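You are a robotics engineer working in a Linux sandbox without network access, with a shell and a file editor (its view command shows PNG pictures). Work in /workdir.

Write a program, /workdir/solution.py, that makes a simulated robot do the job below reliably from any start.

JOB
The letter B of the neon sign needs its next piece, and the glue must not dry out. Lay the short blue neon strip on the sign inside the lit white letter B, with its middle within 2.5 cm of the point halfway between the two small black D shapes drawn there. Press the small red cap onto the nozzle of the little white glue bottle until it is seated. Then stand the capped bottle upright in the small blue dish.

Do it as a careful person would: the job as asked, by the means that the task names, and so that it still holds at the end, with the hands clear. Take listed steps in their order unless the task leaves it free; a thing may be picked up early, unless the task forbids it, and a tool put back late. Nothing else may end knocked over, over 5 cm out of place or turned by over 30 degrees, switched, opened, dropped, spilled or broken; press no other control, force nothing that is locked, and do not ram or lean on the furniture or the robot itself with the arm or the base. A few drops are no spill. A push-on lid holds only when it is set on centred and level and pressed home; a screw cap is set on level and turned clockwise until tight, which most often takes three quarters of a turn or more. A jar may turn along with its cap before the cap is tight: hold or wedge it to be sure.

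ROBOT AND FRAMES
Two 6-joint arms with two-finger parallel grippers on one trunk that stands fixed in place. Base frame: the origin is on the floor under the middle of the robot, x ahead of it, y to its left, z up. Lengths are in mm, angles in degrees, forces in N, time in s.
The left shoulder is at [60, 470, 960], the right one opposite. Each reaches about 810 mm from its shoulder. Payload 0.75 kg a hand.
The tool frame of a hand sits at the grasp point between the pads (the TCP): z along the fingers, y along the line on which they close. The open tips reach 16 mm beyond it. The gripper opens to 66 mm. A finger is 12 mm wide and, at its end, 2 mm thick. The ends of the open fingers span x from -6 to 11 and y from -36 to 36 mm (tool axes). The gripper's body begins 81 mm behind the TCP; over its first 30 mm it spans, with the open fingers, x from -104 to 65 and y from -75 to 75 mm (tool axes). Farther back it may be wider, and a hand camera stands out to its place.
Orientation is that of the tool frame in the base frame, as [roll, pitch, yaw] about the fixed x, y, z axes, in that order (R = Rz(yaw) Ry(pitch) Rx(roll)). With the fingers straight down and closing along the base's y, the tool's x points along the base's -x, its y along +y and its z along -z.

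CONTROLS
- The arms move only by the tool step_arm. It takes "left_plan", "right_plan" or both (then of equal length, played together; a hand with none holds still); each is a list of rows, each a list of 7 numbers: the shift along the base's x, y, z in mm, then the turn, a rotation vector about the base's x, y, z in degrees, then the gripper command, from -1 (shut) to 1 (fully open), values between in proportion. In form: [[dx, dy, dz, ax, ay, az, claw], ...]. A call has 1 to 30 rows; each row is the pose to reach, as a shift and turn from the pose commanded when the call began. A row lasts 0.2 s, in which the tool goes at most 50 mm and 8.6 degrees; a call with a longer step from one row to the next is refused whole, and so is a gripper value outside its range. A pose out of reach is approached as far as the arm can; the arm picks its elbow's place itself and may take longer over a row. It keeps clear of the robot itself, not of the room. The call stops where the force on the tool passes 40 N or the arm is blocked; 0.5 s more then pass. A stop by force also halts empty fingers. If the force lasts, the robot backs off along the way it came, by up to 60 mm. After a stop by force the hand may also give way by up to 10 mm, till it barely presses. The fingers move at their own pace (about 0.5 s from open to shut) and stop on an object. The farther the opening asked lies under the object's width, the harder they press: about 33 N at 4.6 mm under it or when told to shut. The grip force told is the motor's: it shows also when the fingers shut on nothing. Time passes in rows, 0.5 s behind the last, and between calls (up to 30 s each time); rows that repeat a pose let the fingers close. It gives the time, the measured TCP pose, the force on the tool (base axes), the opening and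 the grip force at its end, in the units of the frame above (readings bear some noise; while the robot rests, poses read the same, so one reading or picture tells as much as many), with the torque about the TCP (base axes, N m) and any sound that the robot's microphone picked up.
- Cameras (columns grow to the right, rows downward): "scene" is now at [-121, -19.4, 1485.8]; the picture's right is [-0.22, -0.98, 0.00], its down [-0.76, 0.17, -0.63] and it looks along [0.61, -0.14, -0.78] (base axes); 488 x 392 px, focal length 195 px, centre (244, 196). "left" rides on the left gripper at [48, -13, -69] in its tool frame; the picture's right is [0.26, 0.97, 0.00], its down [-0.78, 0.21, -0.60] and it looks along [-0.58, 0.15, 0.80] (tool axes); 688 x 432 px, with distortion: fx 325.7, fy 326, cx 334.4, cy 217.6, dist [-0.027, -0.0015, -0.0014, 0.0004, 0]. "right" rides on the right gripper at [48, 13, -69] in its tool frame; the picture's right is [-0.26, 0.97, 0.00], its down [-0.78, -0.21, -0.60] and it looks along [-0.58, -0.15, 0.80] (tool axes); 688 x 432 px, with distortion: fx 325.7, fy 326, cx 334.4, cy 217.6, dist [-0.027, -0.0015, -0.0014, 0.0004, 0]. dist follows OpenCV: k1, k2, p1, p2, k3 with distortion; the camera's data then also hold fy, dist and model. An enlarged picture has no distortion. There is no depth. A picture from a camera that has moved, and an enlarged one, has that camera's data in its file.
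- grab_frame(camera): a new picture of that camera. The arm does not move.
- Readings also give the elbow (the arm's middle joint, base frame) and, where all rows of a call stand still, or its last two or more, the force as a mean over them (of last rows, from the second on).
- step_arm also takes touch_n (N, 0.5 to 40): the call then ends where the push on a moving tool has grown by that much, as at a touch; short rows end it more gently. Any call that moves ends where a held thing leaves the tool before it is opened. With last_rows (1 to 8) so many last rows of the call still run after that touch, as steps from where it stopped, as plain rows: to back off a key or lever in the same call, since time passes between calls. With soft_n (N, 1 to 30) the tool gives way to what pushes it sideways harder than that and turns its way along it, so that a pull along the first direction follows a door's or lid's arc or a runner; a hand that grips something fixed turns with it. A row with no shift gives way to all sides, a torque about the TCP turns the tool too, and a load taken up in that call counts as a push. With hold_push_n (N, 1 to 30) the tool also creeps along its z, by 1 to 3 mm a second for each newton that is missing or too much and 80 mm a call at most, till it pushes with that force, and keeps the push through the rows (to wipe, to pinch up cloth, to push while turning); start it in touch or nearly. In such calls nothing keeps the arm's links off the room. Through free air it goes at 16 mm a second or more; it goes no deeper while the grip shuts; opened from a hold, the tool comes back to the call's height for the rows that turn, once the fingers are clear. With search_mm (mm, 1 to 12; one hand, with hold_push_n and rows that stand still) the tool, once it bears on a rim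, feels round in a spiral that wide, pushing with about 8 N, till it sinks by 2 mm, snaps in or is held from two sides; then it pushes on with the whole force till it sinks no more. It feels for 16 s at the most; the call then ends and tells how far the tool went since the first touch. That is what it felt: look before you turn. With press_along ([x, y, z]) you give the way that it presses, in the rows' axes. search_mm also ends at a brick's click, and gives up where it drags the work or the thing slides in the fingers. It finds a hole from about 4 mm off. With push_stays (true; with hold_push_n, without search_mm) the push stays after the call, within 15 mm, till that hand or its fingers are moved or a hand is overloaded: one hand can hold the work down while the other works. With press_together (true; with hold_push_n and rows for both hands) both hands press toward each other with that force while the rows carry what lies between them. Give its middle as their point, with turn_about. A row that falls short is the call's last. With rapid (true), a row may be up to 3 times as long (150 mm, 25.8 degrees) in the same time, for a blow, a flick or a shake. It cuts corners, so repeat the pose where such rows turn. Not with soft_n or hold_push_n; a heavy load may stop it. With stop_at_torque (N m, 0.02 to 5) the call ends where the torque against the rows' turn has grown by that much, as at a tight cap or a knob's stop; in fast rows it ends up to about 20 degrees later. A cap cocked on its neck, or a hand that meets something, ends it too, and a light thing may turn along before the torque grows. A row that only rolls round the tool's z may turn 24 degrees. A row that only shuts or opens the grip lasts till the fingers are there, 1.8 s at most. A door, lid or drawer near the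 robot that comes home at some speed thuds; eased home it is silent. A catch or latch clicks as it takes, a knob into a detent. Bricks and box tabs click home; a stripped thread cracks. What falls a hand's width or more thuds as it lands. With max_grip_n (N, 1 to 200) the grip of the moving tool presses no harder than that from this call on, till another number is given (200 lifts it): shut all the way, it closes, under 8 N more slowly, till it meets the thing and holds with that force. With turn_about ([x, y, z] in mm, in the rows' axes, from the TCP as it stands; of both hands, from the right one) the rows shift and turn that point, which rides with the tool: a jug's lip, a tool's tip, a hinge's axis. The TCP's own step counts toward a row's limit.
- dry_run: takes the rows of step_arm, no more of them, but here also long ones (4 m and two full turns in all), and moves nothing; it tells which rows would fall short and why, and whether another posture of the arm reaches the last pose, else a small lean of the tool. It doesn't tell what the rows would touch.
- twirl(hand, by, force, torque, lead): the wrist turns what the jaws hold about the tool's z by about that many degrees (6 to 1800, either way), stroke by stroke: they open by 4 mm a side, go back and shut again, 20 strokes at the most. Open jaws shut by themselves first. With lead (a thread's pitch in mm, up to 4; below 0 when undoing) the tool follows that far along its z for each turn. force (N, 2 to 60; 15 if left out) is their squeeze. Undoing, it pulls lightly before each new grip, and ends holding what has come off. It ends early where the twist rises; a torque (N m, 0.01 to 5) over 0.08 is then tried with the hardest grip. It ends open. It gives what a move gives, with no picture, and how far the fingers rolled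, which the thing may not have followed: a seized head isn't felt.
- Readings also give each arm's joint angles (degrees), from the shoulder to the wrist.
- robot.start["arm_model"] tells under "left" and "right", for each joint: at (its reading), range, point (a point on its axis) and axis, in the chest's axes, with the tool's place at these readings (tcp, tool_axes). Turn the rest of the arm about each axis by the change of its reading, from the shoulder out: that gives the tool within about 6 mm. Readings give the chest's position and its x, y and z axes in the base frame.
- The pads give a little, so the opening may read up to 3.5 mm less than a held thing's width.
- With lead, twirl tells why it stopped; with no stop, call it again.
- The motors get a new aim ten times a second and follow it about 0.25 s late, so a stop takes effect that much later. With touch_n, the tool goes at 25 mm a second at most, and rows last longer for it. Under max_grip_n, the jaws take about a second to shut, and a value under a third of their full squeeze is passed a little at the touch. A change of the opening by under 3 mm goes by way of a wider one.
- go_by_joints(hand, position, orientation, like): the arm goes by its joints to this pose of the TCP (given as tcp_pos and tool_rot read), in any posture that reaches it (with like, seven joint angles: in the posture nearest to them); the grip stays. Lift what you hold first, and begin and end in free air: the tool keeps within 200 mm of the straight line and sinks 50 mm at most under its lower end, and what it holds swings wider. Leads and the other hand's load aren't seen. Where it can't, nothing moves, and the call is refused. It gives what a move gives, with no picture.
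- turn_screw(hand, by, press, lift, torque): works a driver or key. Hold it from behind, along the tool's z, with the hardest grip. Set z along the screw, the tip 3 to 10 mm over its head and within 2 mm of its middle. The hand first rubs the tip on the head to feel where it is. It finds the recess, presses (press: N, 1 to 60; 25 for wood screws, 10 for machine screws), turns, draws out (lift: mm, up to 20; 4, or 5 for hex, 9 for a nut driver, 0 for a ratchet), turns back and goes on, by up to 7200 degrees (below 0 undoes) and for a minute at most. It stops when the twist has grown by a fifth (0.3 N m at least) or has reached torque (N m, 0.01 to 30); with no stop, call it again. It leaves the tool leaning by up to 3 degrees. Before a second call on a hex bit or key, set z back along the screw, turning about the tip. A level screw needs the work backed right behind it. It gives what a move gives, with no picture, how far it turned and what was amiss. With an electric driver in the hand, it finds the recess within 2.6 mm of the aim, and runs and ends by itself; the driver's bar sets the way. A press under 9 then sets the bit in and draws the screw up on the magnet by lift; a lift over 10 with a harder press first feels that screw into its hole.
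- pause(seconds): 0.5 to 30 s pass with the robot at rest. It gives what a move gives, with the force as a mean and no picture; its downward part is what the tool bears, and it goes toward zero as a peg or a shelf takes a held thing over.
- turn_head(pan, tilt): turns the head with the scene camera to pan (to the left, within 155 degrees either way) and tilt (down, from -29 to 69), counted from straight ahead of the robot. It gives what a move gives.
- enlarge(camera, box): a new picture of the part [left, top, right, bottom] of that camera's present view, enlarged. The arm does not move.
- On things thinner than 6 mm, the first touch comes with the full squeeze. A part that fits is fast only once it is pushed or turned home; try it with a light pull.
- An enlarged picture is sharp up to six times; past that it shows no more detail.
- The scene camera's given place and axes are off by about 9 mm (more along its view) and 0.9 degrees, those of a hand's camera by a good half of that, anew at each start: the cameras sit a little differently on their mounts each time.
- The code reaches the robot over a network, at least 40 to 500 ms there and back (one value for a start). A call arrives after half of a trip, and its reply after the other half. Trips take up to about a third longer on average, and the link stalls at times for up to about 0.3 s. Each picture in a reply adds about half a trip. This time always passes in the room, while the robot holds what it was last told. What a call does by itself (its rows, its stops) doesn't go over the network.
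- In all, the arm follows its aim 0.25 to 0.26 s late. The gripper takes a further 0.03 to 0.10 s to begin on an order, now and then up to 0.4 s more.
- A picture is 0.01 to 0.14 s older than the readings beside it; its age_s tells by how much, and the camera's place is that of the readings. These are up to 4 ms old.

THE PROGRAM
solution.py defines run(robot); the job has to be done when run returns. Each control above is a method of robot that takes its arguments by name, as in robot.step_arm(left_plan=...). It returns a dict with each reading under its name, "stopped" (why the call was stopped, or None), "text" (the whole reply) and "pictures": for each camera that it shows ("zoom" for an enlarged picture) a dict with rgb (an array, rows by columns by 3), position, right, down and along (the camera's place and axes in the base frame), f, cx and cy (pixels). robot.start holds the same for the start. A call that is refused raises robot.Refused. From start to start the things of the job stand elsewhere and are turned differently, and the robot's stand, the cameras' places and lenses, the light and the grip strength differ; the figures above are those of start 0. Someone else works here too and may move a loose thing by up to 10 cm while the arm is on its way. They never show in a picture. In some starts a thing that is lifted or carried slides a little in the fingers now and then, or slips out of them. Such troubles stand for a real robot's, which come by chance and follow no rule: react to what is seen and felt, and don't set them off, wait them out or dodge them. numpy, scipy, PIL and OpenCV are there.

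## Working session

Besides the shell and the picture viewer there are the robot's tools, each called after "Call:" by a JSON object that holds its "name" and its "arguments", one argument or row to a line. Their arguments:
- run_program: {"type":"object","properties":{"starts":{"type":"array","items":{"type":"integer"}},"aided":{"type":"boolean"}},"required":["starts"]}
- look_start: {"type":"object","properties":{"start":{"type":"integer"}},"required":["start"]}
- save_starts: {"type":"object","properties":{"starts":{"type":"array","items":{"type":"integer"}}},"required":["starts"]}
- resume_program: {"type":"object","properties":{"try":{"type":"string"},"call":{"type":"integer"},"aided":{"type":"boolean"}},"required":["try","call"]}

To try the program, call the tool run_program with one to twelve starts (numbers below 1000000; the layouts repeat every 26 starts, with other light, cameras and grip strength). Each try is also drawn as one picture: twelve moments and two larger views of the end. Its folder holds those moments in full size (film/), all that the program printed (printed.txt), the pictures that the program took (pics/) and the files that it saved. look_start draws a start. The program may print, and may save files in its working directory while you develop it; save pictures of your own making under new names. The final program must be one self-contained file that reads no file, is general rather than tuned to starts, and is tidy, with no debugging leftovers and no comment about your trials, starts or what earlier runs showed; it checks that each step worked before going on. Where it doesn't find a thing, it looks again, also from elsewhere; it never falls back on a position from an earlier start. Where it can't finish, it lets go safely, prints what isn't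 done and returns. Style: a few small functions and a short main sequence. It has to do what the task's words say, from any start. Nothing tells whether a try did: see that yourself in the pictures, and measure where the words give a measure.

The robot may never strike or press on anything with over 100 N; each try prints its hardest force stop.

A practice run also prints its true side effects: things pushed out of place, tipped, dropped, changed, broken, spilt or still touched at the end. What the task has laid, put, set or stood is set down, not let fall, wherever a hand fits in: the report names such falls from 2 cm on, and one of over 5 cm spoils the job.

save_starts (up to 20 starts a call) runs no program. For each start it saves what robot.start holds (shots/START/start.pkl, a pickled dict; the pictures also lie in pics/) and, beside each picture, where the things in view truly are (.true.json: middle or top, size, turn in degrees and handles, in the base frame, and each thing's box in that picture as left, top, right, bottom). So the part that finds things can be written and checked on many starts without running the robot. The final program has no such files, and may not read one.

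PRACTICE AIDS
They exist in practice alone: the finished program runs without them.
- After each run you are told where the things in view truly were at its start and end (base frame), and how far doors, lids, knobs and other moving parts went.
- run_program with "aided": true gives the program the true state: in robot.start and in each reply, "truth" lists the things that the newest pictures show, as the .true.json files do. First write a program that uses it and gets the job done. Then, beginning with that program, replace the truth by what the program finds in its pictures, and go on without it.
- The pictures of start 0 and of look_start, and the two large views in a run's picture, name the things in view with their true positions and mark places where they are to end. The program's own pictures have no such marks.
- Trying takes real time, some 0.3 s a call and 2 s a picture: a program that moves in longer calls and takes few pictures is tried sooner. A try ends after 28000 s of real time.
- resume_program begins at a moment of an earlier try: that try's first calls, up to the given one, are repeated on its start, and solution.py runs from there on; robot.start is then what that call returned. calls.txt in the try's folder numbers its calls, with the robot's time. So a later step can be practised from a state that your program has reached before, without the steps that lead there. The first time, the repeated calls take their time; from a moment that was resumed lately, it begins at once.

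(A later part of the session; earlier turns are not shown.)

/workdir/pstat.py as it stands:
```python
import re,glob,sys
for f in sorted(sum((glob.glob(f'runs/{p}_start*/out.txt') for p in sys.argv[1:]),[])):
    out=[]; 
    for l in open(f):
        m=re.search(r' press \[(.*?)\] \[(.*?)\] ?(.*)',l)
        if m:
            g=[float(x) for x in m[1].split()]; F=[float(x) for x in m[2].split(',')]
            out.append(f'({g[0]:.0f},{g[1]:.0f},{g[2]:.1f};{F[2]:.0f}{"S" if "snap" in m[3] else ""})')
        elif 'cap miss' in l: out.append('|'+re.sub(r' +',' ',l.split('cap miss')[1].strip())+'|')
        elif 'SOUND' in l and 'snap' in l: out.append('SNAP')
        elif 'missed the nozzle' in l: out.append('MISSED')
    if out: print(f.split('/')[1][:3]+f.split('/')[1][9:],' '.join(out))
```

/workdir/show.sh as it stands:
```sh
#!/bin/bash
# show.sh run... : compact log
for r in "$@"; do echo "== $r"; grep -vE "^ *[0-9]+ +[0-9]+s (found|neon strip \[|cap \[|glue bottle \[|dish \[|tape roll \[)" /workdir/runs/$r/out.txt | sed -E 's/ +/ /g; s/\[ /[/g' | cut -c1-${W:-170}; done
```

Call:
{"name": "run_program", "arguments": {
  "starts": [78,79,80,81,82,83,84,85,86,87]
}}

```text
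start 78: the program ran to its end; ended at 405 s after 197 calls; force stops 0; side effects: none; picture: runs/029_start78/film.png
truly, at the start (base frame, mm): blue neon piece middle [578.0, -20.0, 860.0], turned 0.0 degrees; neon sign middle [578.0, -426.0, 857.0], turned -90.0 degrees; glue bottle middle [432.0, 52.0, 890.0], turned 13.0 degrees; dish for end caps top [388.0, 183.0, 854.0], turned 82.0 degrees; glue cap middle [380.0, -60.0, 866.0], turned -90.0 degrees; silicone end cap middle [350.0, -393.0, 857.0], turned -120.0 degrees; nearly used up roll of clear tape middle [572.0, 78.0, 873.0], turned -90.0 degrees; short jack lead middle [579.0, 166.0, 852.0]; iron cord middle [617.0, 140.0, 888.0]; yellow and black pliers middle [622.0, -171.0, 859.0], turned -67.0 degrees; power jack with screw terminals middle [612.0, 171.0, 856.0], turned 160.0 degrees; tube of solder wire middle [500.0, 370.0, 857.0], turned -4.0 degrees; longer bendable neon piece middle [534.0, -382.0, 860.0], turned -96.0 degrees; moving handle of the yellow and black pliers middle [637.0, -158.0, 859.0], turned to -0.0 degrees (shut 0.0, open 32.0); segment middle [533.0, -394.0, 860.0], turned to 0.0 degrees (shut -60.0, open 60.0); segment middle [532.0, -404.0, 860.0], turned to 0.0 degrees (shut -60.0, open 60.0)
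truly, at the end (base frame, mm): blue neon piece middle [517.0, -107.0, 860.0], turned 15.0 degrees; neon sign middle [578.0, -426.0, 857.0], turned -90.0 degrees; glue bottle middle [387.0, 182.0, 894.0], turned 26.0 degrees; dish for end caps top [388.0, 183.0, 854.0], turned 82.0 degrees; glue cap middle [387.0, 182.0, 921.0], turned -66.0 degrees; silicone end cap middle [350.0, -393.0, 857.0], turned -120.0 degrees; grinding wheel middle [373.0, 545.0, 915.0], turned to 0.0 degrees (shut 0.0, open 360.0); neon flex end middle [360.0, -526.0, 865.0]; tube of solder wire middle [500.0, 370.0, 857.0], turned -4.0 degrees; longer bendable neon piece middle [534.0, -382.0, 860.0], turned -96.0 degrees; segment middle [533.0, -394.0, 860.0], turned to -0.0 degrees (shut -60.0, open 60.0); segment middle [532.0, -404.0, 860.0], turned to -0.0 degrees (shut -60.0, open 60.0); segment middle [531.0, -415.0, 860.0], turned to -0.0 degrees (shut -60.0, open 60.0); white pen cup top [568.0, 488.0, 854.0], turned -90.0 degrees
truly, parts that move: moving handle of the yellow and black pliers turns from 0 (shut) to 32 (open) degrees: -0 at the start, -0 to -0 on the way, 0 at the end; segment turns from -60 (shut) to 60 (open) degrees: 0 at the start, 0 to 0 on the way, -0 at the end; segment turns from -60 (shut) to 60 (open) degrees: 0 at the start, 0 to 0 on the way, -0 at the end; grinding wheel turns from 0 (shut) to 360 (open) degrees: 0 at the start, 0 to 0 on the way, 0 at the end; moving handle of the orange side pliers turns from 0 (shut) to 32 (open) degrees: 0 at the start, 0 to 0 on the way, 0 at the end; segment turns from -60 (shut) to 60 (open) degrees: 0 at the start, 0 to 0 on the way, -0 at the end; soldering station switch turns from -12 (shut) to 12 (open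) degrees: 12 at the start, 12 to 12 on the way, 12 at the end; temperature dial turns from 0 (shut) to 270 (open) degrees: 180 at the start, 180 to 180 on the way, 180 at the end

start 79: the program ran to its end; ended at 372 s after 197 calls; force stops 0; side effects: none; picture: runs/029_start79/film.png
truly, at the start (base frame, mm): blue neon piece middle [528.0, 30.0, 860.0], turned 0.0 degrees; neon sign middle [528.0, -376.0, 857.0], turned -90.0 degrees; glue bottle middle [312.0, 112.0, 890.0], turned 177.0 degrees; dish for end caps top [344.0, 243.0, 854.0], turned -2.0 degrees; glue cap middle [330.0, -10.0, 866.0], turned -90.0 degrees; yellow and black pliers middle [572.0, -121.0, 859.0], turned -67.0 degrees; nearly used up roll of clear tape middle [522.0, 128.0, 873.0], turned -90.0 degrees; silicone end cap middle [300.0, -343.0, 857.0], turned -120.0 degrees; moving handle of the yellow and black pliers middle [587.0, -108.0, 859.0], turned to -0.0 degrees (shut 0.0, open 32.0); yellow bottle top middle [526.0, 148.0, 855.0], turned -90.0 degrees; short jack lead middle [529.0, 216.0, 852.0]; iron cord middle [567.0, 190.0, 888.0]; tube of solder wire middle [450.0, 420.0, 857.0], turned -4.0 degrees; power jack with screw terminals middle [562.0, 221.0, 856.0], turned 160.0 degrees; black side pliers middle [622.0, -193.0, 859.0], turned -93.0 degrees; orange side pliers middle [605.0, 272.0, 855.0], turned 11.0 degrees
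truly, at the end (base frame, mm): blue neon piece middle [464.0, -61.0, 860.0], turned -28.0 degrees; neon sign middle [528.0, -376.0, 857.0], turned -90.0 degrees; glue bottle middle [341.0, 243.0, 894.0], turned -173.0 degrees; dish for end caps top [344.0, 243.0, 854.0], turned -2.0 degrees; glue cap middle [341.0, 243.0, 921.0], turned -78.0 degrees; silicone end cap middle [300.0, -343.0, 857.0], turned -120.0 degrees; neon flex end middle [311.0, -476.0, 865.0]; tube of solder wire middle [450.0, 420.0, 857.0], turned -4.0 degrees; longer bendable neon piece middle [484.0, -332.0, 860.0], turned -96.0 degrees; segment middle [483.0, -344.0, 860.0], turned to 0.0 degrees (shut -60.0, open 60.0); grinding wheel middle [323.0, 595.0, 915.0], turned to 0.0 degrees (shut 0.0, open 360.0); segment middle [482.0, -354.0, 860.0], turned to 0.0 degrees (shut -60.0, open 60.0); segment middle [481.0, -364.0, 860.0], turned to 0.0 degrees (shut -60.0, open 60.0); short jack lead middle [529.0, 216.0, 852.0]; nearly used up roll of clear tape middle [522.0, 128.0, 873.0], turned -90.0 degrees; iron cord middle [567.0, 190.0, 888.0]
truly, parts that move: moving handle of the yellow and black pliers turns from 0 (shut) to 32 (open) degrees: -0 at the start, -0 to -0 on the way, -0 at the end; grinding wheel turns from 0 (shut) to 360 (open) degrees: 0 at the start, 0 to 0 on the way, 0 at the end; moving handle of the orange side pliers turns from 0 (shut) to 32 (open) degrees: 0 at the start, 0 to 0 on the way, 0 at the end; soldering station switch turns from -12 (shut) to 12 (open) degrees: 12 at the start, 12 to 12 on the way, 12 at the end; segment turns from -60 (shut) to 60 (open) degrees: 0 at the start, 0 to 0 on the way, 0 at the end; temperature dial turns from 0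 (shut) to 270 (open) degrees: 180 at the start, 180 to 180 on the way, 180 at the end; segment turns from -60 (shut) to 60 (open) degrees: 0 at the start, 0 to 0 on the way, 0 at the end; segment turns from -60 (shut) to 60 (open) degrees: 0 at the start, 0 to 0 on the way, 0 at the end

start 80: the program ran to its end; ended at 428 s after 202 calls; force stops 0; side effects: none; picture: runs/029_start80/film.png
truly, at the start (base frame, mm): blue neon piece middle [578.0, -20.0, 860.0], turned 0.0 degrees; neon sign middle [578.0, -426.0, 857.0], turned -90.0 degrees; glue bottle middle [370.0, 59.0, 890.0], turned -30.0 degrees; dish for end caps top [394.0, 266.0, 854.0], turned -60.0 degrees; glue cap middle [380.0, -60.0, 866.0], turned -90.0 degrees; nearly used up roll of clear tape middle [572.0, 78.0, 873.0], turned -90.0 degrees; silicone end cap middle [350.0, -393.0, 857.0], turned -120.0 degrees; short jack lead middle [579.0, 166.0, 852.0]; iron cord middle [617.0, 140.0, 888.0]; yellow and black pliers middle [622.0, -171.0, 859.0], turned -67.0 degrees; tube of solder wire middle [500.0, 370.0, 857.0], turned -4.0 degrees; power jack with screw terminals middle [612.0, 171.0, 856.0], turned 160.0 degrees; moving handle of the yellow and black pliers middle [637.0, -158.0, 859.0], turned to -0.0 degrees (shut 0.0, open 32.0)
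truly, at the end (base frame, mm): blue neon piece middle [515.0, -110.0, 860.0], turned 17.0 degrees; neon sign middle [578.0, -426.0, 857.0], turned -90.0 degrees; glue bottle middle [394.0, 266.0, 894.0], turned -5.0 degrees; dish for end caps top [395.0, 266.0, 854.0], turned -60.0 degrees; glue cap middle [394.0, 266.0, 921.0], turned -56.0 degrees; silicone end cap middle [350.0, -393.0, 857.0], turned -120.0 degrees; grinding wheel middle [373.0, 545.0, 915.0], turned to 0.0 degrees (shut 0.0, open 360.0); neon flex end middle [360.0, -526.0, 865.0]; tube of solder wire middle [500.0, 370.0, 857.0], turned -4.0 degrees; longer bendable neon piece middle [534.0, -382.0, 860.0], turned -96.0 degrees; segment middle [533.0, -394.0, 860.0], turned to 0.0 degrees (shut -60.0, open 60.0); segment middle [532.0, -405.0, 860.0], turned to 0.0 degrees (shut -60.0, open 60.0); segment middle [531.0, -415.0, 860.0], turned to 0.0 degrees (shut -60.0, open 60.0); short jack lead middle [579.0, 166.0, 852.0]
truly, parts that move: moving handle of the yellow and black pliers turns from 0 (shut) to 32 (open) degrees: -0 at the start, -0 to -0 on the way, -0 at the end; grinding wheel turns from 0 (shut) to 360 (open) degrees: 0 at the start, 0 to 0 on the way, 0 at the end; moving handle of the orange side pliers turns from 0 (shut) to 32 (open) degrees: 0 at the start, 0 to 0 on the way, 0 at the end; soldering station switch turns from -12 (shut) to 12 (open) degrees: 12 at the start, 12 to 12 on the way, 12 at the end; temperature dial turns from 0 (shut) to 270 (open) degrees: 180 at the start, 180 to 180 on the way, 180 at the end; segment turns from -60 (shut) to 60 (open) degrees: 0 at the start, 0 to 0 on the way, 0 at the end; segment turns from -60 (shut) to 60 (open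) degrees: 0 at the start, 0 to 0 on the way, 0 at the end; segment turns from -60 (shut) to 60 (open) degrees: 0 at the start, 0 to 0 on the way, 0 at the end

start 81: the program ran to its end; ended at 386 s after 203 calls; force stops 0; side effects: none; picture: runs/029_start81/film.png
truly, at the start (base frame, mm): blue neon piece middle [528.0, 30.0, 860.0], turned 0.0 degrees; neon sign middle [528.0, -376.0, 857.0], turned -90.0 degrees; glue bottle middle [350.0, 107.0, 890.0], turned -41.0 degrees; dish for end caps top [361.0, 199.0, 854.0], turned -85.0 degrees; glue cap middle [330.0, -10.0, 866.0], turned -90.0 degrees; nearly used up roll of clear tape middle [522.0, 128.0, 873.0], turned -90.0 degrees; silicone end cap middle [300.0, -343.0, 857.0], turned -120.0 degrees; yellow and black pliers middle [572.0, -121.0, 859.0], turned -67.0 degrees; yellow bottle top middle [526.0, 148.0, 855.0], turned -90.0 degrees; moving handle of the yellow and black pliers middle [587.0, -108.0, 859.0], turned to -0.0 degrees (shut 0.0, open 32.0); iron cord middle [567.0, 190.0, 888.0]; short jack lead middle [529.0, 216.0, 852.0]; power jack with screw terminals middle [562.0, 221.0, 856.0], turned 160.0 degrees; black side pliers middle [622.0, -193.0, 859.0], turned -93.0 degrees; tube of solder wire middle [450.0, 420.0, 857.0], turned -4.0 degrees; orange side pliers middle [605.0, 272.0, 855.0], turned 11.0 degrees
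truly, at the end (base frame, mm): blue neon piece middle [465.0, -59.0, 860.0], turned -26.0 degrees; neon sign middle [528.0, -376.0, 857.0], turned -90.0 degrees; glue bottle middle [361.0, 199.0, 894.0], turned -22.0 degrees; dish for end caps top [361.0, 199.0, 854.0], turned -85.0 degrees; glue cap middle [361.0, 199.0, 921.0], turned -60.0 degrees; silicone end cap middle [300.0, -343.0, 857.0], turned -120.0 degrees; neon flex end middle [311.0, -476.0, 865.0]; tube of solder wire middle [450.0, 420.0, 857.0], turned -4.0 degrees; longer bendable neon piece middle [484.0, -332.0, 860.0], turned -96.0 degrees; segment middle [483.0, -344.0, 860.0], turned to 0.0 degrees (shut -60.0, open 60.0); segment middle [482.0, -354.0, 860.0], turned to 0.0 degrees (shut -60.0, open 60.0); segment middle [481.0, -364.0, 860.0], turned to 0.0 degrees (shut -60.0, open 60.0); grinding wheel middle [323.0, 595.0, 915.0], turned to 0.0 degrees (shut 0.0, open 360.0); short jack lead middle [529.0, 216.0, 852.0]; nearly used up roll of clear tape middle [522.0, 128.0, 873.0], turned -90.0 degrees; iron cord middle [567.0, 190.0, 888.0]
truly, parts that move: moving handle of the yellow and black pliers turns from 0 (shut) to 32 (open) degrees: -0 at the start, -0 to -0 on the way, -0 at the end; grinding wheel turns from 0 (shut) to 360 (open) degrees: 0 at the start, 0 to 0 on the way, 0 at the end; moving handle of the orange side pliers turns from 0 (shut) to 32 (open) degrees: 0 at the start, 0 to 0 on the way, 0 at the end; soldering station switch turns from -12 (shut) to 12 (open) degrees: 12 at the start, 12 to 12 on the way, 12 at the end; segment turns from -60 (shut) to 60 (open) degrees: 0 at the start, 0 to 0 on the way, 0 at the end; segment turns from -60 (shut)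 to 60 (open) degrees: 0 at the start, 0 to 0 on the way, 0 at the end; temperature dial turns from 0 (shut) to 270 (open) degrees: 180 at the start, 180 to 180 on the way, 180 at the end; segment turns from -60 (shut) to 60 (open) degrees: 0 at the start, 0 to 0 on the way, 0 at the end

start 82: the program ran to its end; ended at 350 s after 177 calls; force stops 0; side effects: none; picture: runs/029_start82/film.png
truly, at the start (base frame, mm): blue neon piece middle [578.0, -120.0, 860.0], turned 0.0 degrees; neon sign middle [578.0, -526.0, 857.0], turned -90.0 degrees; glue bottle middle [373.0, 20.0, 890.0], turned -58.0 degrees; dish for end caps top [443.0, -16.0, 854.0], turned 91.0 degrees; glue cap middle [380.0, -160.0, 866.0], turned -90.0 degrees; nearly used up roll of clear tape middle [572.0, -22.0, 873.0], turned -90.0 degrees; yellow bottle top middle [576.0, -2.0, 855.0], turned -90.0 degrees; short jack lead middle [579.0, 66.0, 852.0]; tube of solder wire middle [500.0, 270.0, 857.0], turned -4.0 degrees; iron cord middle [617.0, 40.0, 888.0]; yellow and black pliers middle [622.0, -271.0, 859.0], turned -67.0 degrees; silicone end cap middle [350.0, -493.0, 857.0], turned -120.0 degrees; power jack with screw terminals middle [612.0, 71.0, 856.0], turned 160.0 degrees; moving handle of the yellow and black pliers middle [637.0, -258.0, 859.0], turned to -0.0 degrees (shut 0.0, open 32.0); orange side pliers middle [655.0, 122.0, 855.0], turned 11.0 degrees; grinding wheel middle [373.0, 445.0, 915.0], turned to 0.0 degrees (shut 0.0, open 360.0)
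truly, at the end (base frame, mm): blue neon piece middle [518.0, -206.0, 860.0], turned 14.0 degrees; neon sign middle [578.0, -526.0, 857.0], turned -90.0 degrees; glue bottle middle [442.0, -15.0, 894.0], turned -56.0 degrees; dish for end caps top [443.0, -16.0, 854.0], turned 91.0 degrees; grinding wheel middle [373.0, 445.0, 915.0], turned to 0.0 degrees (shut 0.0, open 360.0); silicone end cap middle [351.0, -493.0, 857.0], turned -120.0 degrees; cap of the black marker middle [538.0, 407.0, 986.0], turned -152.0 degrees; cap of the white paint marker middle [547.0, 426.0, 1006.0], turned -155.0 degrees; tube of solder wire middle [500.0, 270.0, 857.0], turned -4.0 degrees; cap of the green capped pen middle [588.0, 423.0, 1000.0], turned -169.0 degrees; white pen cup top [568.0, 388.0, 854.0], turned -90.0 degrees; glue cap middle [442.0, -15.0, 921.0], turned -75.0 degrees; neon flex end middle [361.0, -626.0, 865.0]; longer bendable neon piece middle [534.0, -482.0, 860.0], turned -96.0 degrees; yellow and black pliers middle [622.0, -271.0, 859.0], turned -67.0 degrees
truly, parts that move: moving handle of the yellow and black pliers turns from 0 (shut) to 32 (open) degrees: -0 at the start, -0 to -0 on the way, 0 at the end; grinding wheel turns from 0 (shut) to 360 (open) degrees: 0 at the start, 0 to 0 on the way, 0 at the end; segment turns from -60 (shut) to 60 (open) degrees: 0 at the start, 0 to 0 on the way, 0 at the end; segment turns from -60 (shut) to 60 (open) degrees: 0 at the start, 0 to 0 on the way, 0 at the end; moving handle of the orange side pliers turns from 0 (shut) to 32 (open) degrees: 0 at the start, 0 to 0 on the way, 0 at the end; temperature dial turns from 0 (shut) to 270 (open) degrees: 180 at the start, 180 to 180 on the way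, 180 at the end; soldering station switch turns from -12 (shut) to 12 (open) degrees: 12 at the start, 12 to 12 on the way, 12 at the end; moving handle of the black side pliers turns from 0 (shut) to 32 (open) degrees: 0 at the start, 0 to 0 on the way, 0 at the end

start 83: the program ran to its end; ended at 370 s after 201 calls; force stops 0; side effects: none; picture: runs/029_start83/film.png
truly, at the start (base frame, mm): blue neon piece middle [578.0, 80.0, 860.0], turned 0.0 degrees; neon sign middle [578.0, -326.0, 857.0], turned -90.0 degrees; glue bottle middle [408.0, 184.0, 890.0], turned -49.0 degrees; dish for end caps top [409.0, 277.0, 854.0], turned -18.0 degrees; neon flex coil middle [494.0, -669.0, 888.0], turned -90.0 degrees; neon flex end middle [360.0, -426.0, 865.0]; glue cap middle [380.0, 40.0, 866.0], turned -90.0 degrees; battery strip tester middle [440.0, -930.0, 870.0], turned -90.0 degrees; tester switch middle [459.0, -970.0, 882.0], turned to -12.0 degrees (shut -12.0, open 12.0); nearly used up roll of clear tape middle [572.0, 178.0, 873.0], turned -90.0 degrees; yellow bottle top middle [576.0, 198.0, 855.0], turned -90.0 degrees; short jack lead middle [579.0, 266.0, 852.0]; iron cord middle [617.0, 240.0, 888.0]; power jack with screw terminals middle [612.0, 271.0, 856.0], turned 160.0 degrees; tube of solder wire middle [500.0, 470.0, 857.0], turned -4.0 degrees
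truly, at the end (base frame, mm): blue neon piece middle [515.0, -11.0, 860.0], turned -19.0 degrees; neon sign middle [578.0, -326.0, 857.0], turned -90.0 degrees; glue bottle middle [409.0, 277.0, 894.0], turned -43.0 degrees; dish for end caps top [409.0, 277.0, 854.0], turned -18.0 degrees; glue cap middle [409.0, 277.0, 921.0], turned -73.0 degrees; silicone end cap middle [350.0, -293.0, 857.0], turned -120.0 degrees; neon flex end middle [360.0, -426.0, 865.0]; segment middle [531.0, -315.0, 860.0], turned to 0.0 degrees (shut -60.0, open 60.0); segment middle [532.0, -304.0, 860.0], turned to 0.0 degrees (shut -60.0, open 60.0); segment middle [533.0, -294.0, 860.0], turned to 0.0 degrees (shut -60.0, open 60.0); longer bendable neon piece middle [534.0, -282.0, 860.0], turned -96.0 degrees; tube of solder wire middle [500.0, 470.0, 857.0], turned -4.0 degrees; grinding wheel middle [373.0, 645.0, 915.0], turned to 0.0 degrees (shut 0.0, open 360.0); nearly used up roll of clear tape middle [572.0, 178.0, 873.0], turned -90.0 degrees; iron cord middle [617.0, 240.0, 888.0]
truly, parts that move: tester switch turns from -12 (shut) to 12 (open) degrees: -12 at the start, -12 to -12 on the way, -12 at the end; grinding wheel turns from 0 (shut) to 360 (open) degrees: 0 at the start, 0 to 0 on the way, 0 at the end; segment turns from -60 (shut) to 60 (open) degrees: 0 at the start, 0 to 0 on the way, 0 at the end; moving handle of the yellow and black pliers turns from 0 (shut) to 32 (open) degrees: -0 at the start, -0 to -0 on the way, -0 at the end; segment turns from -60 (shut) to 60 (open) degrees: 0 at the start, 0 to 0 on the way, 0 at the end; segment turns from -60 (shut) to 60 (open) degrees: 0 at the start, 0 to 0 on the way, 0 at the end; moving handle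 of the orange side pliers turns from 0 (shut) to 32 (open) degrees: 0 at the start, 0 to 0 on the way, 0 at the end; segment turns from -60 (shut) to 60 (open) degrees: 0 at the start, 0 to 0 on the way, 0 at the end

start 84: the program ran to its end; ended at 367 s after 183 calls; force stops 0; side effects: none; picture: runs/029_start84/film.png
truly, at the start (base frame, mm): blue neon piece middle [578.0, -20.0, 860.0], turned 0.0 degrees; neon sign middle [578.0, -426.0, 857.0], turned -90.0 degrees; glue bottle middle [430.0, 49.0, 890.0], turned 129.0 degrees; dish for end caps top [406.0, 130.0, 854.0], turned -4.0 degrees; glue cap middle [380.0, -60.0, 866.0], turned -90.0 degrees; silicone end cap middle [350.0, -393.0, 857.0], turned -120.0 degrees; nearly used up roll of clear tape middle [572.0, 78.0, 873.0], turned -90.0 degrees; short jack lead middle [579.0, 166.0, 852.0]; iron cord middle [617.0, 140.0, 888.0]; yellow and black pliers middle [622.0, -171.0, 859.0], turned -67.0 degrees; power jack with screw terminals middle [612.0, 171.0, 856.0], turned 160.0 degrees; tube of solder wire middle [500.0, 370.0, 857.0], turned -4.0 degrees; moving handle of the yellow and black pliers middle [637.0, -158.0, 859.0], turned to -0.0 degrees (shut 0.0, open 32.0)
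truly, at the end (base frame, mm): blue neon piece middle [519.0, -107.0, 860.0], turned 17.0 degrees; neon sign middle [578.0, -426.0, 857.0], turned -90.0 degrees; glue bottle middle [406.0, 130.0, 894.0], turned 134.0 degrees; dish for end caps top [406.0, 130.0, 854.0], turned -4.0 degrees; silicone end cap middle [350.0, -393.0, 857.0], turned -120.0 degrees; glue cap middle [406.0, 130.0, 921.0], turned -56.0 degrees; grinding wheel middle [373.0, 545.0, 915.0], turned to 0.0 degrees (shut 0.0, open 360.0); neon flex end middle [360.0, -526.0, 865.0]; tube of solder wire middle [500.0, 370.0, 857.0], turned -4.0 degrees; longer bendable neon piece middle [534.0, -382.0, 860.0], turned -96.0 degrees; segment middle [533.0, -394.0, 860.0], turned to 0.0 degrees (shut -60.0, open 60.0); segment middle [532.0, -404.0, 860.0], turned to 0.0 degrees (shut -60.0, open 60.0); segment middle [531.0, -415.0, 860.0], turned to 0.0 degrees (shut -60.0, open 60.0); short jack lead middle [579.0, 166.0, 852.0]
truly, parts that move: moving handle of the yellow and black pliers turns from 0 (shut) to 32 (open) degrees: -0 at the start, -0 to -0 on the way, -0 at the end; grinding wheel turns from 0 (shut) to 360 (open) degrees: 0 at the start, 0 to 0 on the way, 0 at the end; moving handle of the orange side pliers turns from 0 (shut) to 32 (open) degrees: 0 at the start, 0 to 0 on the way, 0 at the end; soldering station switch turns from -12 (shut) to 12 (open) degrees: 12 at the start, 12 to 12 on the way, 12 at the end; segment turns from -60 (shut) to 60 (open) degrees: 0 at the start, 0 to 0 on the way, 0 at the end; temperature dial turns from 0 (shut) to 270 (open) degrees: 180 at the start, 180 to 180 on the way, 180 at the end; segment turns from -60 (shut) to 60 (open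) degrees: 0 at the start, 0 to 0 on the way, 0 at the end; segment turns from -60 (shut) to 60 (open) degrees: 0 at the start, 0 to 0 on the way, 0 at the end

start 85: the program ran to its end; ended at 465 s after 240 calls; force stops 0; side effects: none; picture: runs/029_start85/film.png
truly, at the start (base frame, mm): neon sign middle [578.0, -526.0, 857.0], turned -90.0 degrees; glue bottle middle [377.0, 31.0, 890.0], turned 123.0 degrees; dish for end caps top [398.0, 171.0, 854.0], turned -100.0 degrees; neon flex end middle [361.0, -626.0, 865.0]; neon flex coil middle [494.0, -869.0, 888.0], turned -90.0 degrees; silicone end cap middle [350.0, -493.0, 857.0], turned -120.0 degrees; glue cap middle [380.0, -160.0, 866.0], turned -90.0 degrees; tube of solder wire middle [500.0, 270.0, 857.0], turned -4.0 degrees; nearly used up roll of clear tape middle [572.0, -22.0, 873.0], turned -90.0 degrees; short jack lead middle [579.0, 66.0, 852.0]; grinding wheel middle [373.0, 445.0, 915.0], turned to 0.0 degrees (shut 0.0, open 360.0); iron cord middle [617.0, 40.0, 888.0]; power jack with screw terminals middle [612.0, 71.0, 856.0], turned 160.0 degrees; cap of the black marker middle [538.0, 407.0, 986.0], turned -152.0 degrees; cap of the white paint marker middle [547.0, 426.0, 1006.0], turned -155.0 degrees; orange side pliers middle [655.0, 122.0, 855.0], turned 11.0 degrees
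truly, at the end (base frame, mm): blue neon piece middle [514.0, -210.0, 860.0], turned 13.0 degrees; neon sign middle [578.0, -526.0, 857.0], turned -90.0 degrees; glue bottle middle [393.0, 171.0, 894.0], turned 135.0 degrees; dish for end caps top [398.0, 171.0, 854.0], turned -100.0 degrees; grinding wheel middle [373.0, 445.0, 915.0], turned to 0.0 degrees (shut 0.0, open 360.0); glue cap middle [393.0, 171.0, 921.0], turned -65.0 degrees; silicone end cap middle [350.0, -493.0, 857.0], turned -120.0 degrees; cap of the black marker middle [538.0, 407.0, 986.0], turned -152.0 degrees; cap of the white paint marker middle [547.0, 426.0, 1006.0], turned -155.0 degrees; tube of solder wire middle [500.0, 270.0, 857.0], turned -4.0 degrees; cap of the green capped pen middle [588.0, 423.0, 1000.0], turned -169.0 degrees; white pen cup top [568.0, 388.0, 854.0], turned -90.0 degrees; neon flex end middle [361.0, -626.0, 865.0]; longer bendable neon piece middle [534.0, -482.0, 860.0], turned -96.0 degrees; segment middle [533.0, -494.0, 860.0], turned to 0.0 degrees (shut -60.0, open 60.0); segment middle [532.0, -504.0, 860.0], turned to -0.0 degrees (shut -60.0, open 60.0)
truly, parts that move: grinding wheel turns from 0 (shut) to 360 (open) degrees: 0 at the start, 0 to 0 on the way, 0 at the end; moving handle of the orange side pliers turns from 0 (shut) to 32 (open) degrees: 0 at the start, 0 to 0 on the way, 0 at the end; soldering station switch turns from -12 (shut) to 12 (open) degrees: 12 at the start, 12 to 12 on the way, 12 at the end; temperature dial turns from 0 (shut) to 270 (open) degrees: 180 at the start, 180 to 180 on the way, 180 at the end; moving handle of the yellow and black pliers turns from 0 (shut) to 32 (open) degrees: -0 at the start,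 -0 to -0 on the way, 0 at the end; segment turns from -60 (shut) to 60 (open) degrees: 0 at the start, 0 to 0 on the way, 0 at the end; segment turns from -60 (shut) to 60 (open) degrees: 0 at the start, 0 to 0 on the way, -0 at the end; segment turns from -60 (shut) to 60 (open) degrees: 0 at the start, 0 to 0 on the way, -0 at the end

start 86: the program ran to its end; ended at 385 s after 194 calls; force stops 0; side effects: none; picture: runs/029_start86/film.png
truly, at the start (base frame, mm): blue neon piece middle [628.0, 80.0, 860.0], turned 0.0 degrees; neon sign middle [628.0, -326.0, 857.0], turned -90.0 degrees; glue bottle middle [433.0, 175.0, 890.0], turned 67.0 degrees; dish for end caps top [445.0, 341.0, 854.0], turned 115.0 degrees; glue cap middle [430.0, 40.0, 866.0], turned -90.0 degrees; tube of solder wire middle [550.0, 470.0, 857.0], turned -4.0 degrees; short jack lead middle [629.0, 266.0, 852.0]; iron cord middle [667.0, 240.0, 888.0]; nearly used up roll of clear tape middle [622.0, 178.0, 873.0], turned -90.0 degrees; cap of the black marker middle [588.0, 607.0, 986.0], turned -152.0 degrees; power jack with screw terminals middle [662.0, 271.0, 856.0], turned 160.0 degrees; grinding wheel middle [423.0, 645.0, 915.0], turned to 0.0 degrees (shut 0.0, open 360.0); cap of the white paint marker middle [597.0, 626.0, 1006.0], turned -155.0 degrees; moving handle of the orange side pliers middle [693.0, 342.0, 855.0], turned to 0.0 degrees (shut 0.0, open 32.0); orange side pliers middle [705.0, 322.0, 855.0], turned 11.0 degrees; white paint marker middle [610.0, 598.0, 935.0], turned -155.0 degrees
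truly, at the end (base frame, mm): blue neon piece middle [565.0, -11.0, 860.0], turned -41.0 degrees; neon sign middle [628.0, -326.0, 857.0], turned -90.0 degrees; glue bottle middle [444.0, 339.0, 894.0], turned 87.0 degrees; dish for end caps top [445.0, 341.0, 854.0], turned 115.0 degrees; glue cap middle [444.0, 339.0, 921.0], turned -64.0 degrees; silicone end cap middle [400.0, -293.0, 857.0], turned -120.0 degrees; neon flex end middle [411.0, -426.0, 865.0]; segment middle [581.0, -314.0, 860.0], turned to 0.0 degrees (shut -60.0, open 60.0); segment middle [582.0, -304.0, 860.0], turned to 0.0 degrees (shut -60.0, open 60.0); segment middle [583.0, -294.0, 860.0], turned to 0.0 degrees (shut -60.0, open 60.0); longer bendable neon piece middle [584.0, -282.0, 860.0], turned -96.0 degrees; grinding wheel middle [423.0, 645.0, 915.0], turned to 0.0 degrees (shut 0.0, open 360.0)
truly, parts that move: grinding wheel turns from 0 (shut) to 360 (open) degrees: 0 at the start, 0 to 0 on the way, 0 at the end; moving handle of the orange side pliers turns from 0 (shut) to 32 (open) degrees: 0 at the start, 0 to 0 on the way, 0 at the end; segment turns from -60 (shut) to 60 (open) degrees: 0 at the start, 0 to 0 on the way, 0 at the end; segment turns from -60 (shut) to 60 (open) degrees: 0 at the start, 0 to 0 on the way, 0 at the end; segment turns from -60 (shut) to 60 (open) degrees: 0 at the start, 0 to 0 on the way, 0 at the end; moving handle of the yellow and black pliers turns from 0 (shut) to 32 (open) degrees: -0 at the start, -0 to -0 on the way, -0 at the end; soldering station switch turns from -12 (shut) to 12 (open) degrees: 12 at the start, 12 to 12 on the way, 12 at the end; temperature dial turns from 0 (shut) to 270 (open) degrees: 180 at the start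, 180 to 180 on the way, 180 at the end

start 87: the program ran to its end; ended at 366 s after 196 calls; force stops 0; side effects: none; picture: runs/029_start87/film.png
truly, at the start (base frame, mm): blue neon piece middle [578.0, -70.0, 860.0], turned 0.0 degrees; neon sign middle [578.0, -476.0, 857.0], turned -90.0 degrees; glue bottle middle [385.0, 44.0, 890.0], turned -95.0 degrees; dish for end caps top [405.0, 157.0, 854.0], turned 82.0 degrees; glue cap middle [380.0, -110.0, 866.0], turned -90.0 degrees; tube of solder wire middle [500.0, 320.0, 857.0], turned -4.0 degrees; short jack lead middle [579.0, 116.0, 852.0]; nearly used up roll of clear tape middle [572.0, 28.0, 873.0], turned -90.0 degrees; iron cord middle [617.0, 90.0, 888.0]; power jack with screw terminals middle [612.0, 121.0, 856.0], turned 160.0 degrees; grinding wheel middle [373.0, 495.0, 915.0], turned to 0.0 degrees (shut 0.0, open 360.0); cap of the black marker middle [538.0, 457.0, 986.0], turned -152.0 degrees; orange side pliers middle [655.0, 172.0, 855.0], turned 11.0 degrees; moving handle of the orange side pliers middle [643.0, 192.0, 855.0], turned to 0.0 degrees (shut 0.0, open 32.0); silicone end cap middle [350.0, -443.0, 857.0], turned -120.0 degrees; cap of the white paint marker middle [547.0, 476.0, 1006.0], turned -155.0 degrees
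truly, at the end (base frame, mm): blue neon piece middle [517.0, -155.0, 860.0], turned 19.0 degrees; neon sign middle [578.0, -476.0, 857.0], turned -90.0 degrees; glue bottle middle [403.0, 158.0, 894.0], turned -78.0 degrees; dish for end caps top [405.0, 157.0, 854.0], turned 82.0 degrees; glue cap middle [403.0, 158.0, 921.0], turned -77.0 degrees; grinding wheel middle [373.0, 495.0, 915.0], turned to 0.0 degrees (shut 0.0, open 360.0); silicone end cap middle [350.0, -443.0, 857.0], turned -120.0 degrees; cap of the black marker middle [538.0, 457.0, 986.0], turned -152.0 degrees; tube of solder wire middle [500.0, 320.0, 857.0], turned -4.0 degrees; cap of the white paint marker middle [547.0, 476.0, 1006.0], turned -155.0 degrees; neon flex end middle [360.0, -576.0, 865.0]; longer bendable neon piece middle [534.0, -432.0, 860.0], turned -96.0 degrees; segment middle [533.0, -444.0, 860.0], turned to -0.0 degrees (shut -60.0, open 60.0); white pen cup top [568.0, 438.0, 854.0], turned -90.0 degrees; segment middle [532.0, -454.0, 860.0], turned to 0.0 degrees (shut -60.0, open 60.0); segment middle [531.0, -464.0, 860.0], turned to 0.0 degrees (shut -60.0, open 60.0)
truly, parts that move: grinding wheel turns from 0 (shut) to 360 (open) degrees: 0 at the start, 0 to 0 on the way, 0 at the end; moving handle of the orange side pliers turns from 0 (shut) to 32 (open) degrees: 0 at the start, 0 to 0 on the way, 0 at the end; moving handle of the yellow and black pliers turns from 0 (shut) to 32 (open) degrees: -0 at the start, -0 to -0 on the way, 0 at the end; segment turns from -60 (shut) to 60 (open) degrees: 0 at the start, 0 to 0 on the way, -0 at the end; soldering station switch turns from -12 (shut) to 12 (open) degrees: 12 at the start, 12 to 12 on the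 way, 12 at the end; temperature dial turns from 0 (shut) to 270 (open) degrees: 180 at the start, 180 to 180 on the way, 180 at the end; segment turns from -60 (shut) to 60 (open) degrees: 0 at the start, 0 to 0 on the way, -0 at the end; segment turns from -60 (shut) to 60 (open) degrees: 0 at the start, 0 to 0 on the way, 0 at the end
```

```bash
cd /workdir; grep -HE "SETBACK|TROUBLE|STOPPED|thud|pop|Error|FORCE" runs/029_start*/out.txt | cut -c1-150; python3 pstat.py 029; W=140 ./show.sh 029_start85 | tail -n +5
```

```text
runs/029_start86/out.txt:   FORCE 64 [24.0, -22.7, -1.2]
02978 (-0,-0,2.1;3) (0,0,1.8;7) |[-2.15 1.59 4.95]| (1,1,2.7;3) (0,2,0.1;1) SNAP (0,2,-2.7;2S)
02979 (-1,-0,0.9;8) (-1,-0,0.7;10) |[-1.55 1.11 4.51]| (-1,-0,0.5;8) (-0,1,0.4;9) (-1,1,0.3;10) (-1,1,0.2;13) SNAP (-1,0,-4.5;13S)
02980 (1,0,2.1;5) (1,-0,1.6;10) |[-1.27 1.93 4.9 ]| (-1,-0,1.9;4) (-1,0,1.5;-1) (-2,1,1.6;0) (-1,0,1.2;2) (-1,0,1.1;4) SNAP (-0,1,-3.4;6S)
02981 (1,1,0.4;6) (2,1,-0.8;10) |[-0.81 1.81 4.55]| (1,1,1.8;10) (-0,2,1.4;5) (-0,2,1.2;12) SNAP (0,2,-2.9;10S)
02982 (1,1,0.1;7) SNAP (-0,-1,-1.3;9S) |[-0.2 0.22 -0.6 ] snap|
02983 (0,1,0.1;6) (1,1,-1.1;7) |[-1.44 0.32 4.62]| (-0,-0,-0.4;8) (-0,1,-2.6;6) SNAP (0,2,-3.6;6S)
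02984 (-0,-1,3.5;8) (-1,-0,1.3;7) SNAP |[-0.79 0.15 -0.31] snap|
02985 (1,2,1.6;9) (1,1,1.1;9) |[-2.26 -1.99 5.09]| (1,-0,3.0;8) SNAP (1,-2,-0.7;4S)
02986 (1,1,0.4;4) (0,1,0.1;6) |[-2.1 0.56 5.12]| (0,-0,-0.1;10) SNAP (0,1,-3.7;12S)
02987 (0,1,1.9;7) (0,0,1.4;8) |[-2.01 -1.62 4.52]| (-0,-0,1.6;3) (-1,2,1.2;0) (-1,3,1.3;-1) (-1,3,1.0;0) (-1,2,-2.4;5) SNAP (-0,1,-3.8;5S)
 43 82s strip miss [65.34 90.47 3.58]
 43 82s move neon strip right cost 2.74 pitch 30.0 30.0 slack 52.24 163.44 [39. 46. 59. -22. 52. 46.] [34. 25. 97. -24. 32. 43.]
 43 82s move neon strip right cost 2.74 pitch 30.0 30.0 slack 52.24 163.44 [39. 46. 59. -22. 52. 46.] [34. 25. 97. -24. 32. 43.]
 48 120s measure neon strip right [584.98 -118.27 856.4 ] shift [-1.23 0.39 -1.18 0. 0. 0.99] [0.69 0.59] 
 48 120s move neon strip right cost 2.63 pitch 30.0 30.0 slack 54.16 163.44 [39. 45. 60. -22. 51. 46.] [34. 25. 97. -24. 32. 43.]
 51 127s confirm neon strip shift [0.14 0.09 -0.25] 0.68 1.04 
 55 133s down [-0.33 0.55 0.04]
 56 135s gripped [-0.15 0.45 0.12 -0.26 -0.51 0.28] 7.0 24.4
 71 155s set [0.44 1.87 4.27 0.69 -0.77 0.25]
 73 158s strip miss [0.68 2.1 2.33]
 78 167s measure neon strip right [520.87 -206.84 856.65] shift [-0.68 0.18 0.32 0. 0. 2.39] [0.67 0.67] 
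 78 167s strip miss [-0. 2.28 2.65]
125 258s measure glue bottle right [383.23 32.98 850.67] shift [1.17 2.56 -2.94 0. 0. 3.96] [0.53 0.61] 
125 258s move cap right cost 0.43 pitch 21.0 21.0 slack 217.34 61.42 [43. 15. 111. 3. 33. -6.] [57. 37. 63. -0. 58. 0.]
125 258s move cap right cost 0.43 pitch 21.0 21.0 slack 217.34 61.42 [43. 15. 111. 3. 33. -6.] [57. 37. 63. -0. 58. 0.]
129 267s measure glue bottle right [383.18 33.07 850.75] shift [-0.05 0.09 0.08 0. 0. 4.08] [0.54 0.65] 
134 280s measure cap right [385.79 -157.89 850.46] shift [0.78 1.31 -0.82 0. 0. -0.14] [0.87 0.9 ] 
134 280s move cap right cost 0.44 pitch 21.0 21.0 slack 216.13 61.17 [43. 15. 111. 2. 33. -5.] [57. 38. 63. 2. 58. -5.]
137 285s confirm cap shift [-0.05 0.03 -0.28] 0.86 0.99 
141 292s down [-0.44 -0.18 1.75]
142 294s gripped [0.04 -0.6 1.83 0.32 -0.14 -0.34] 19.7 20.9
152 307s confirm glue bottle shift [-0.08 -0.03 -0.03] 0.73 1.0 
153 307s in hand cap [1.67 2.81 -2.57 -2.19 3.7 0.84] [0.65 0.7 0.72] 
161 317s press [0.55 1.93 1.57 0.74 -0.19 -0.13] [4.7, 6.2, 8.7] 
162 319s press [0.51 0.97 1.06 0.45 -0.15 0.15] [6.6, 8.9, 9.4] 
171 333s measure cap right [380.84 31.06 906.31] shift [-2.02 -2.09 3.73 0. 0. 2. ] [0.8 0.83] 
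171 333s cap miss [-2.26 -1.99 5.09] 
175 342s measure glue bottle right [381.12 31.09 855.55] shift [0.28 0.03 4.83 0. 0. -1.74] [0.78 0.78] 
177 345s confirm glue bottle shift [0.03 0.07 -0.07] 0.75 1.0 
181 352s press [0.86 -0.32 2.97 0.3 -0.42 0.25] [1.5, 4.2, 7.9] 
 SOUND 182 heard snap
182 354s press [1.01 -2.41 -0.66 -0.3 -0.39 -0.07] [-0.9, -3.7, 4.3] snap
185 359s bottle miss [-139.75 -1.87 3.96]
185 359s move glue bottle left cost 0.04 pitch 6.0 6.0 slack 65.89 150.66 [54. 38. 65. -0. 70. 3.] [41. 22. 94. -0. 59. 1.]
185 359s move glue bottle left cost 0.04 pitch 6.0 6.0 slack 65.89 150.66 [54. 38. 65. -0. 70. 3.] [41. 22. 94. -0. 59. 1.]
191 375s measure dish left [402.3 169.37 852.87] shift [-0.58 0.14 1.36 0. 0. 0.56] [0.81 0.81] 
195 385s measure glue bottle left [381.73 27.72 850.86] shift [0.58 -3.44 -4.61 0. 0. 8.27] [0.74 0.79] 
195 385s move glue bottle left cost 0.04 pitch 6.0 6.0 slack 63.94 150.79 [54. 39. 64. -0. 70. 2.] [41. 22. 94. -0. 59. 1.]
198 389s confirm glue bottle shift [0.05 0. -0.1 ] 0.81 1.0 
202 397s down [-1.19 -1.41 -1.19]
203 399s gripped [-0.97 -1.52 -1.07 -0.12 0.42 -0.11] 29.8 18.8
211 409s confirm dish shift [-0.08 -0.32 -0.49] 0.65 1.0 
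212 409s in hand glue bottle [1.66 -2.5 -2.85 -1.72 -1.79 -0.01] [0.54 0.67 0.63 0.56 0.34 0.27] 
218 417s set [-0.29 -1.21 0.21 -0.48 0.41 0.85]
220 421s bottle miss [-1.59 0.29 2.22]
225 432s measure glue bottle left [398.47 168.13 854.88] shift [-3.2 0.6 0.29 0. 0. 3.16] [0.59 0.56] 
231 445s measure dish left [401.69 168.91 851.2 ] shift [-0.53 -0.14 -1.18 0. 0. -0.05] [0.35 0.44] 
231 445s bottle miss [-1.28 3.06 3.69]
231 445s strip miss [-0. 2.28 2.65]
238 460s measure neon strip right [520.46 -206.89 856.78] shift [-0.41 -0.05 0.13 0. 0. -0.05] [0.66 0.65] 
238 460s strip miss [-0.41 2.23 2.78]
```

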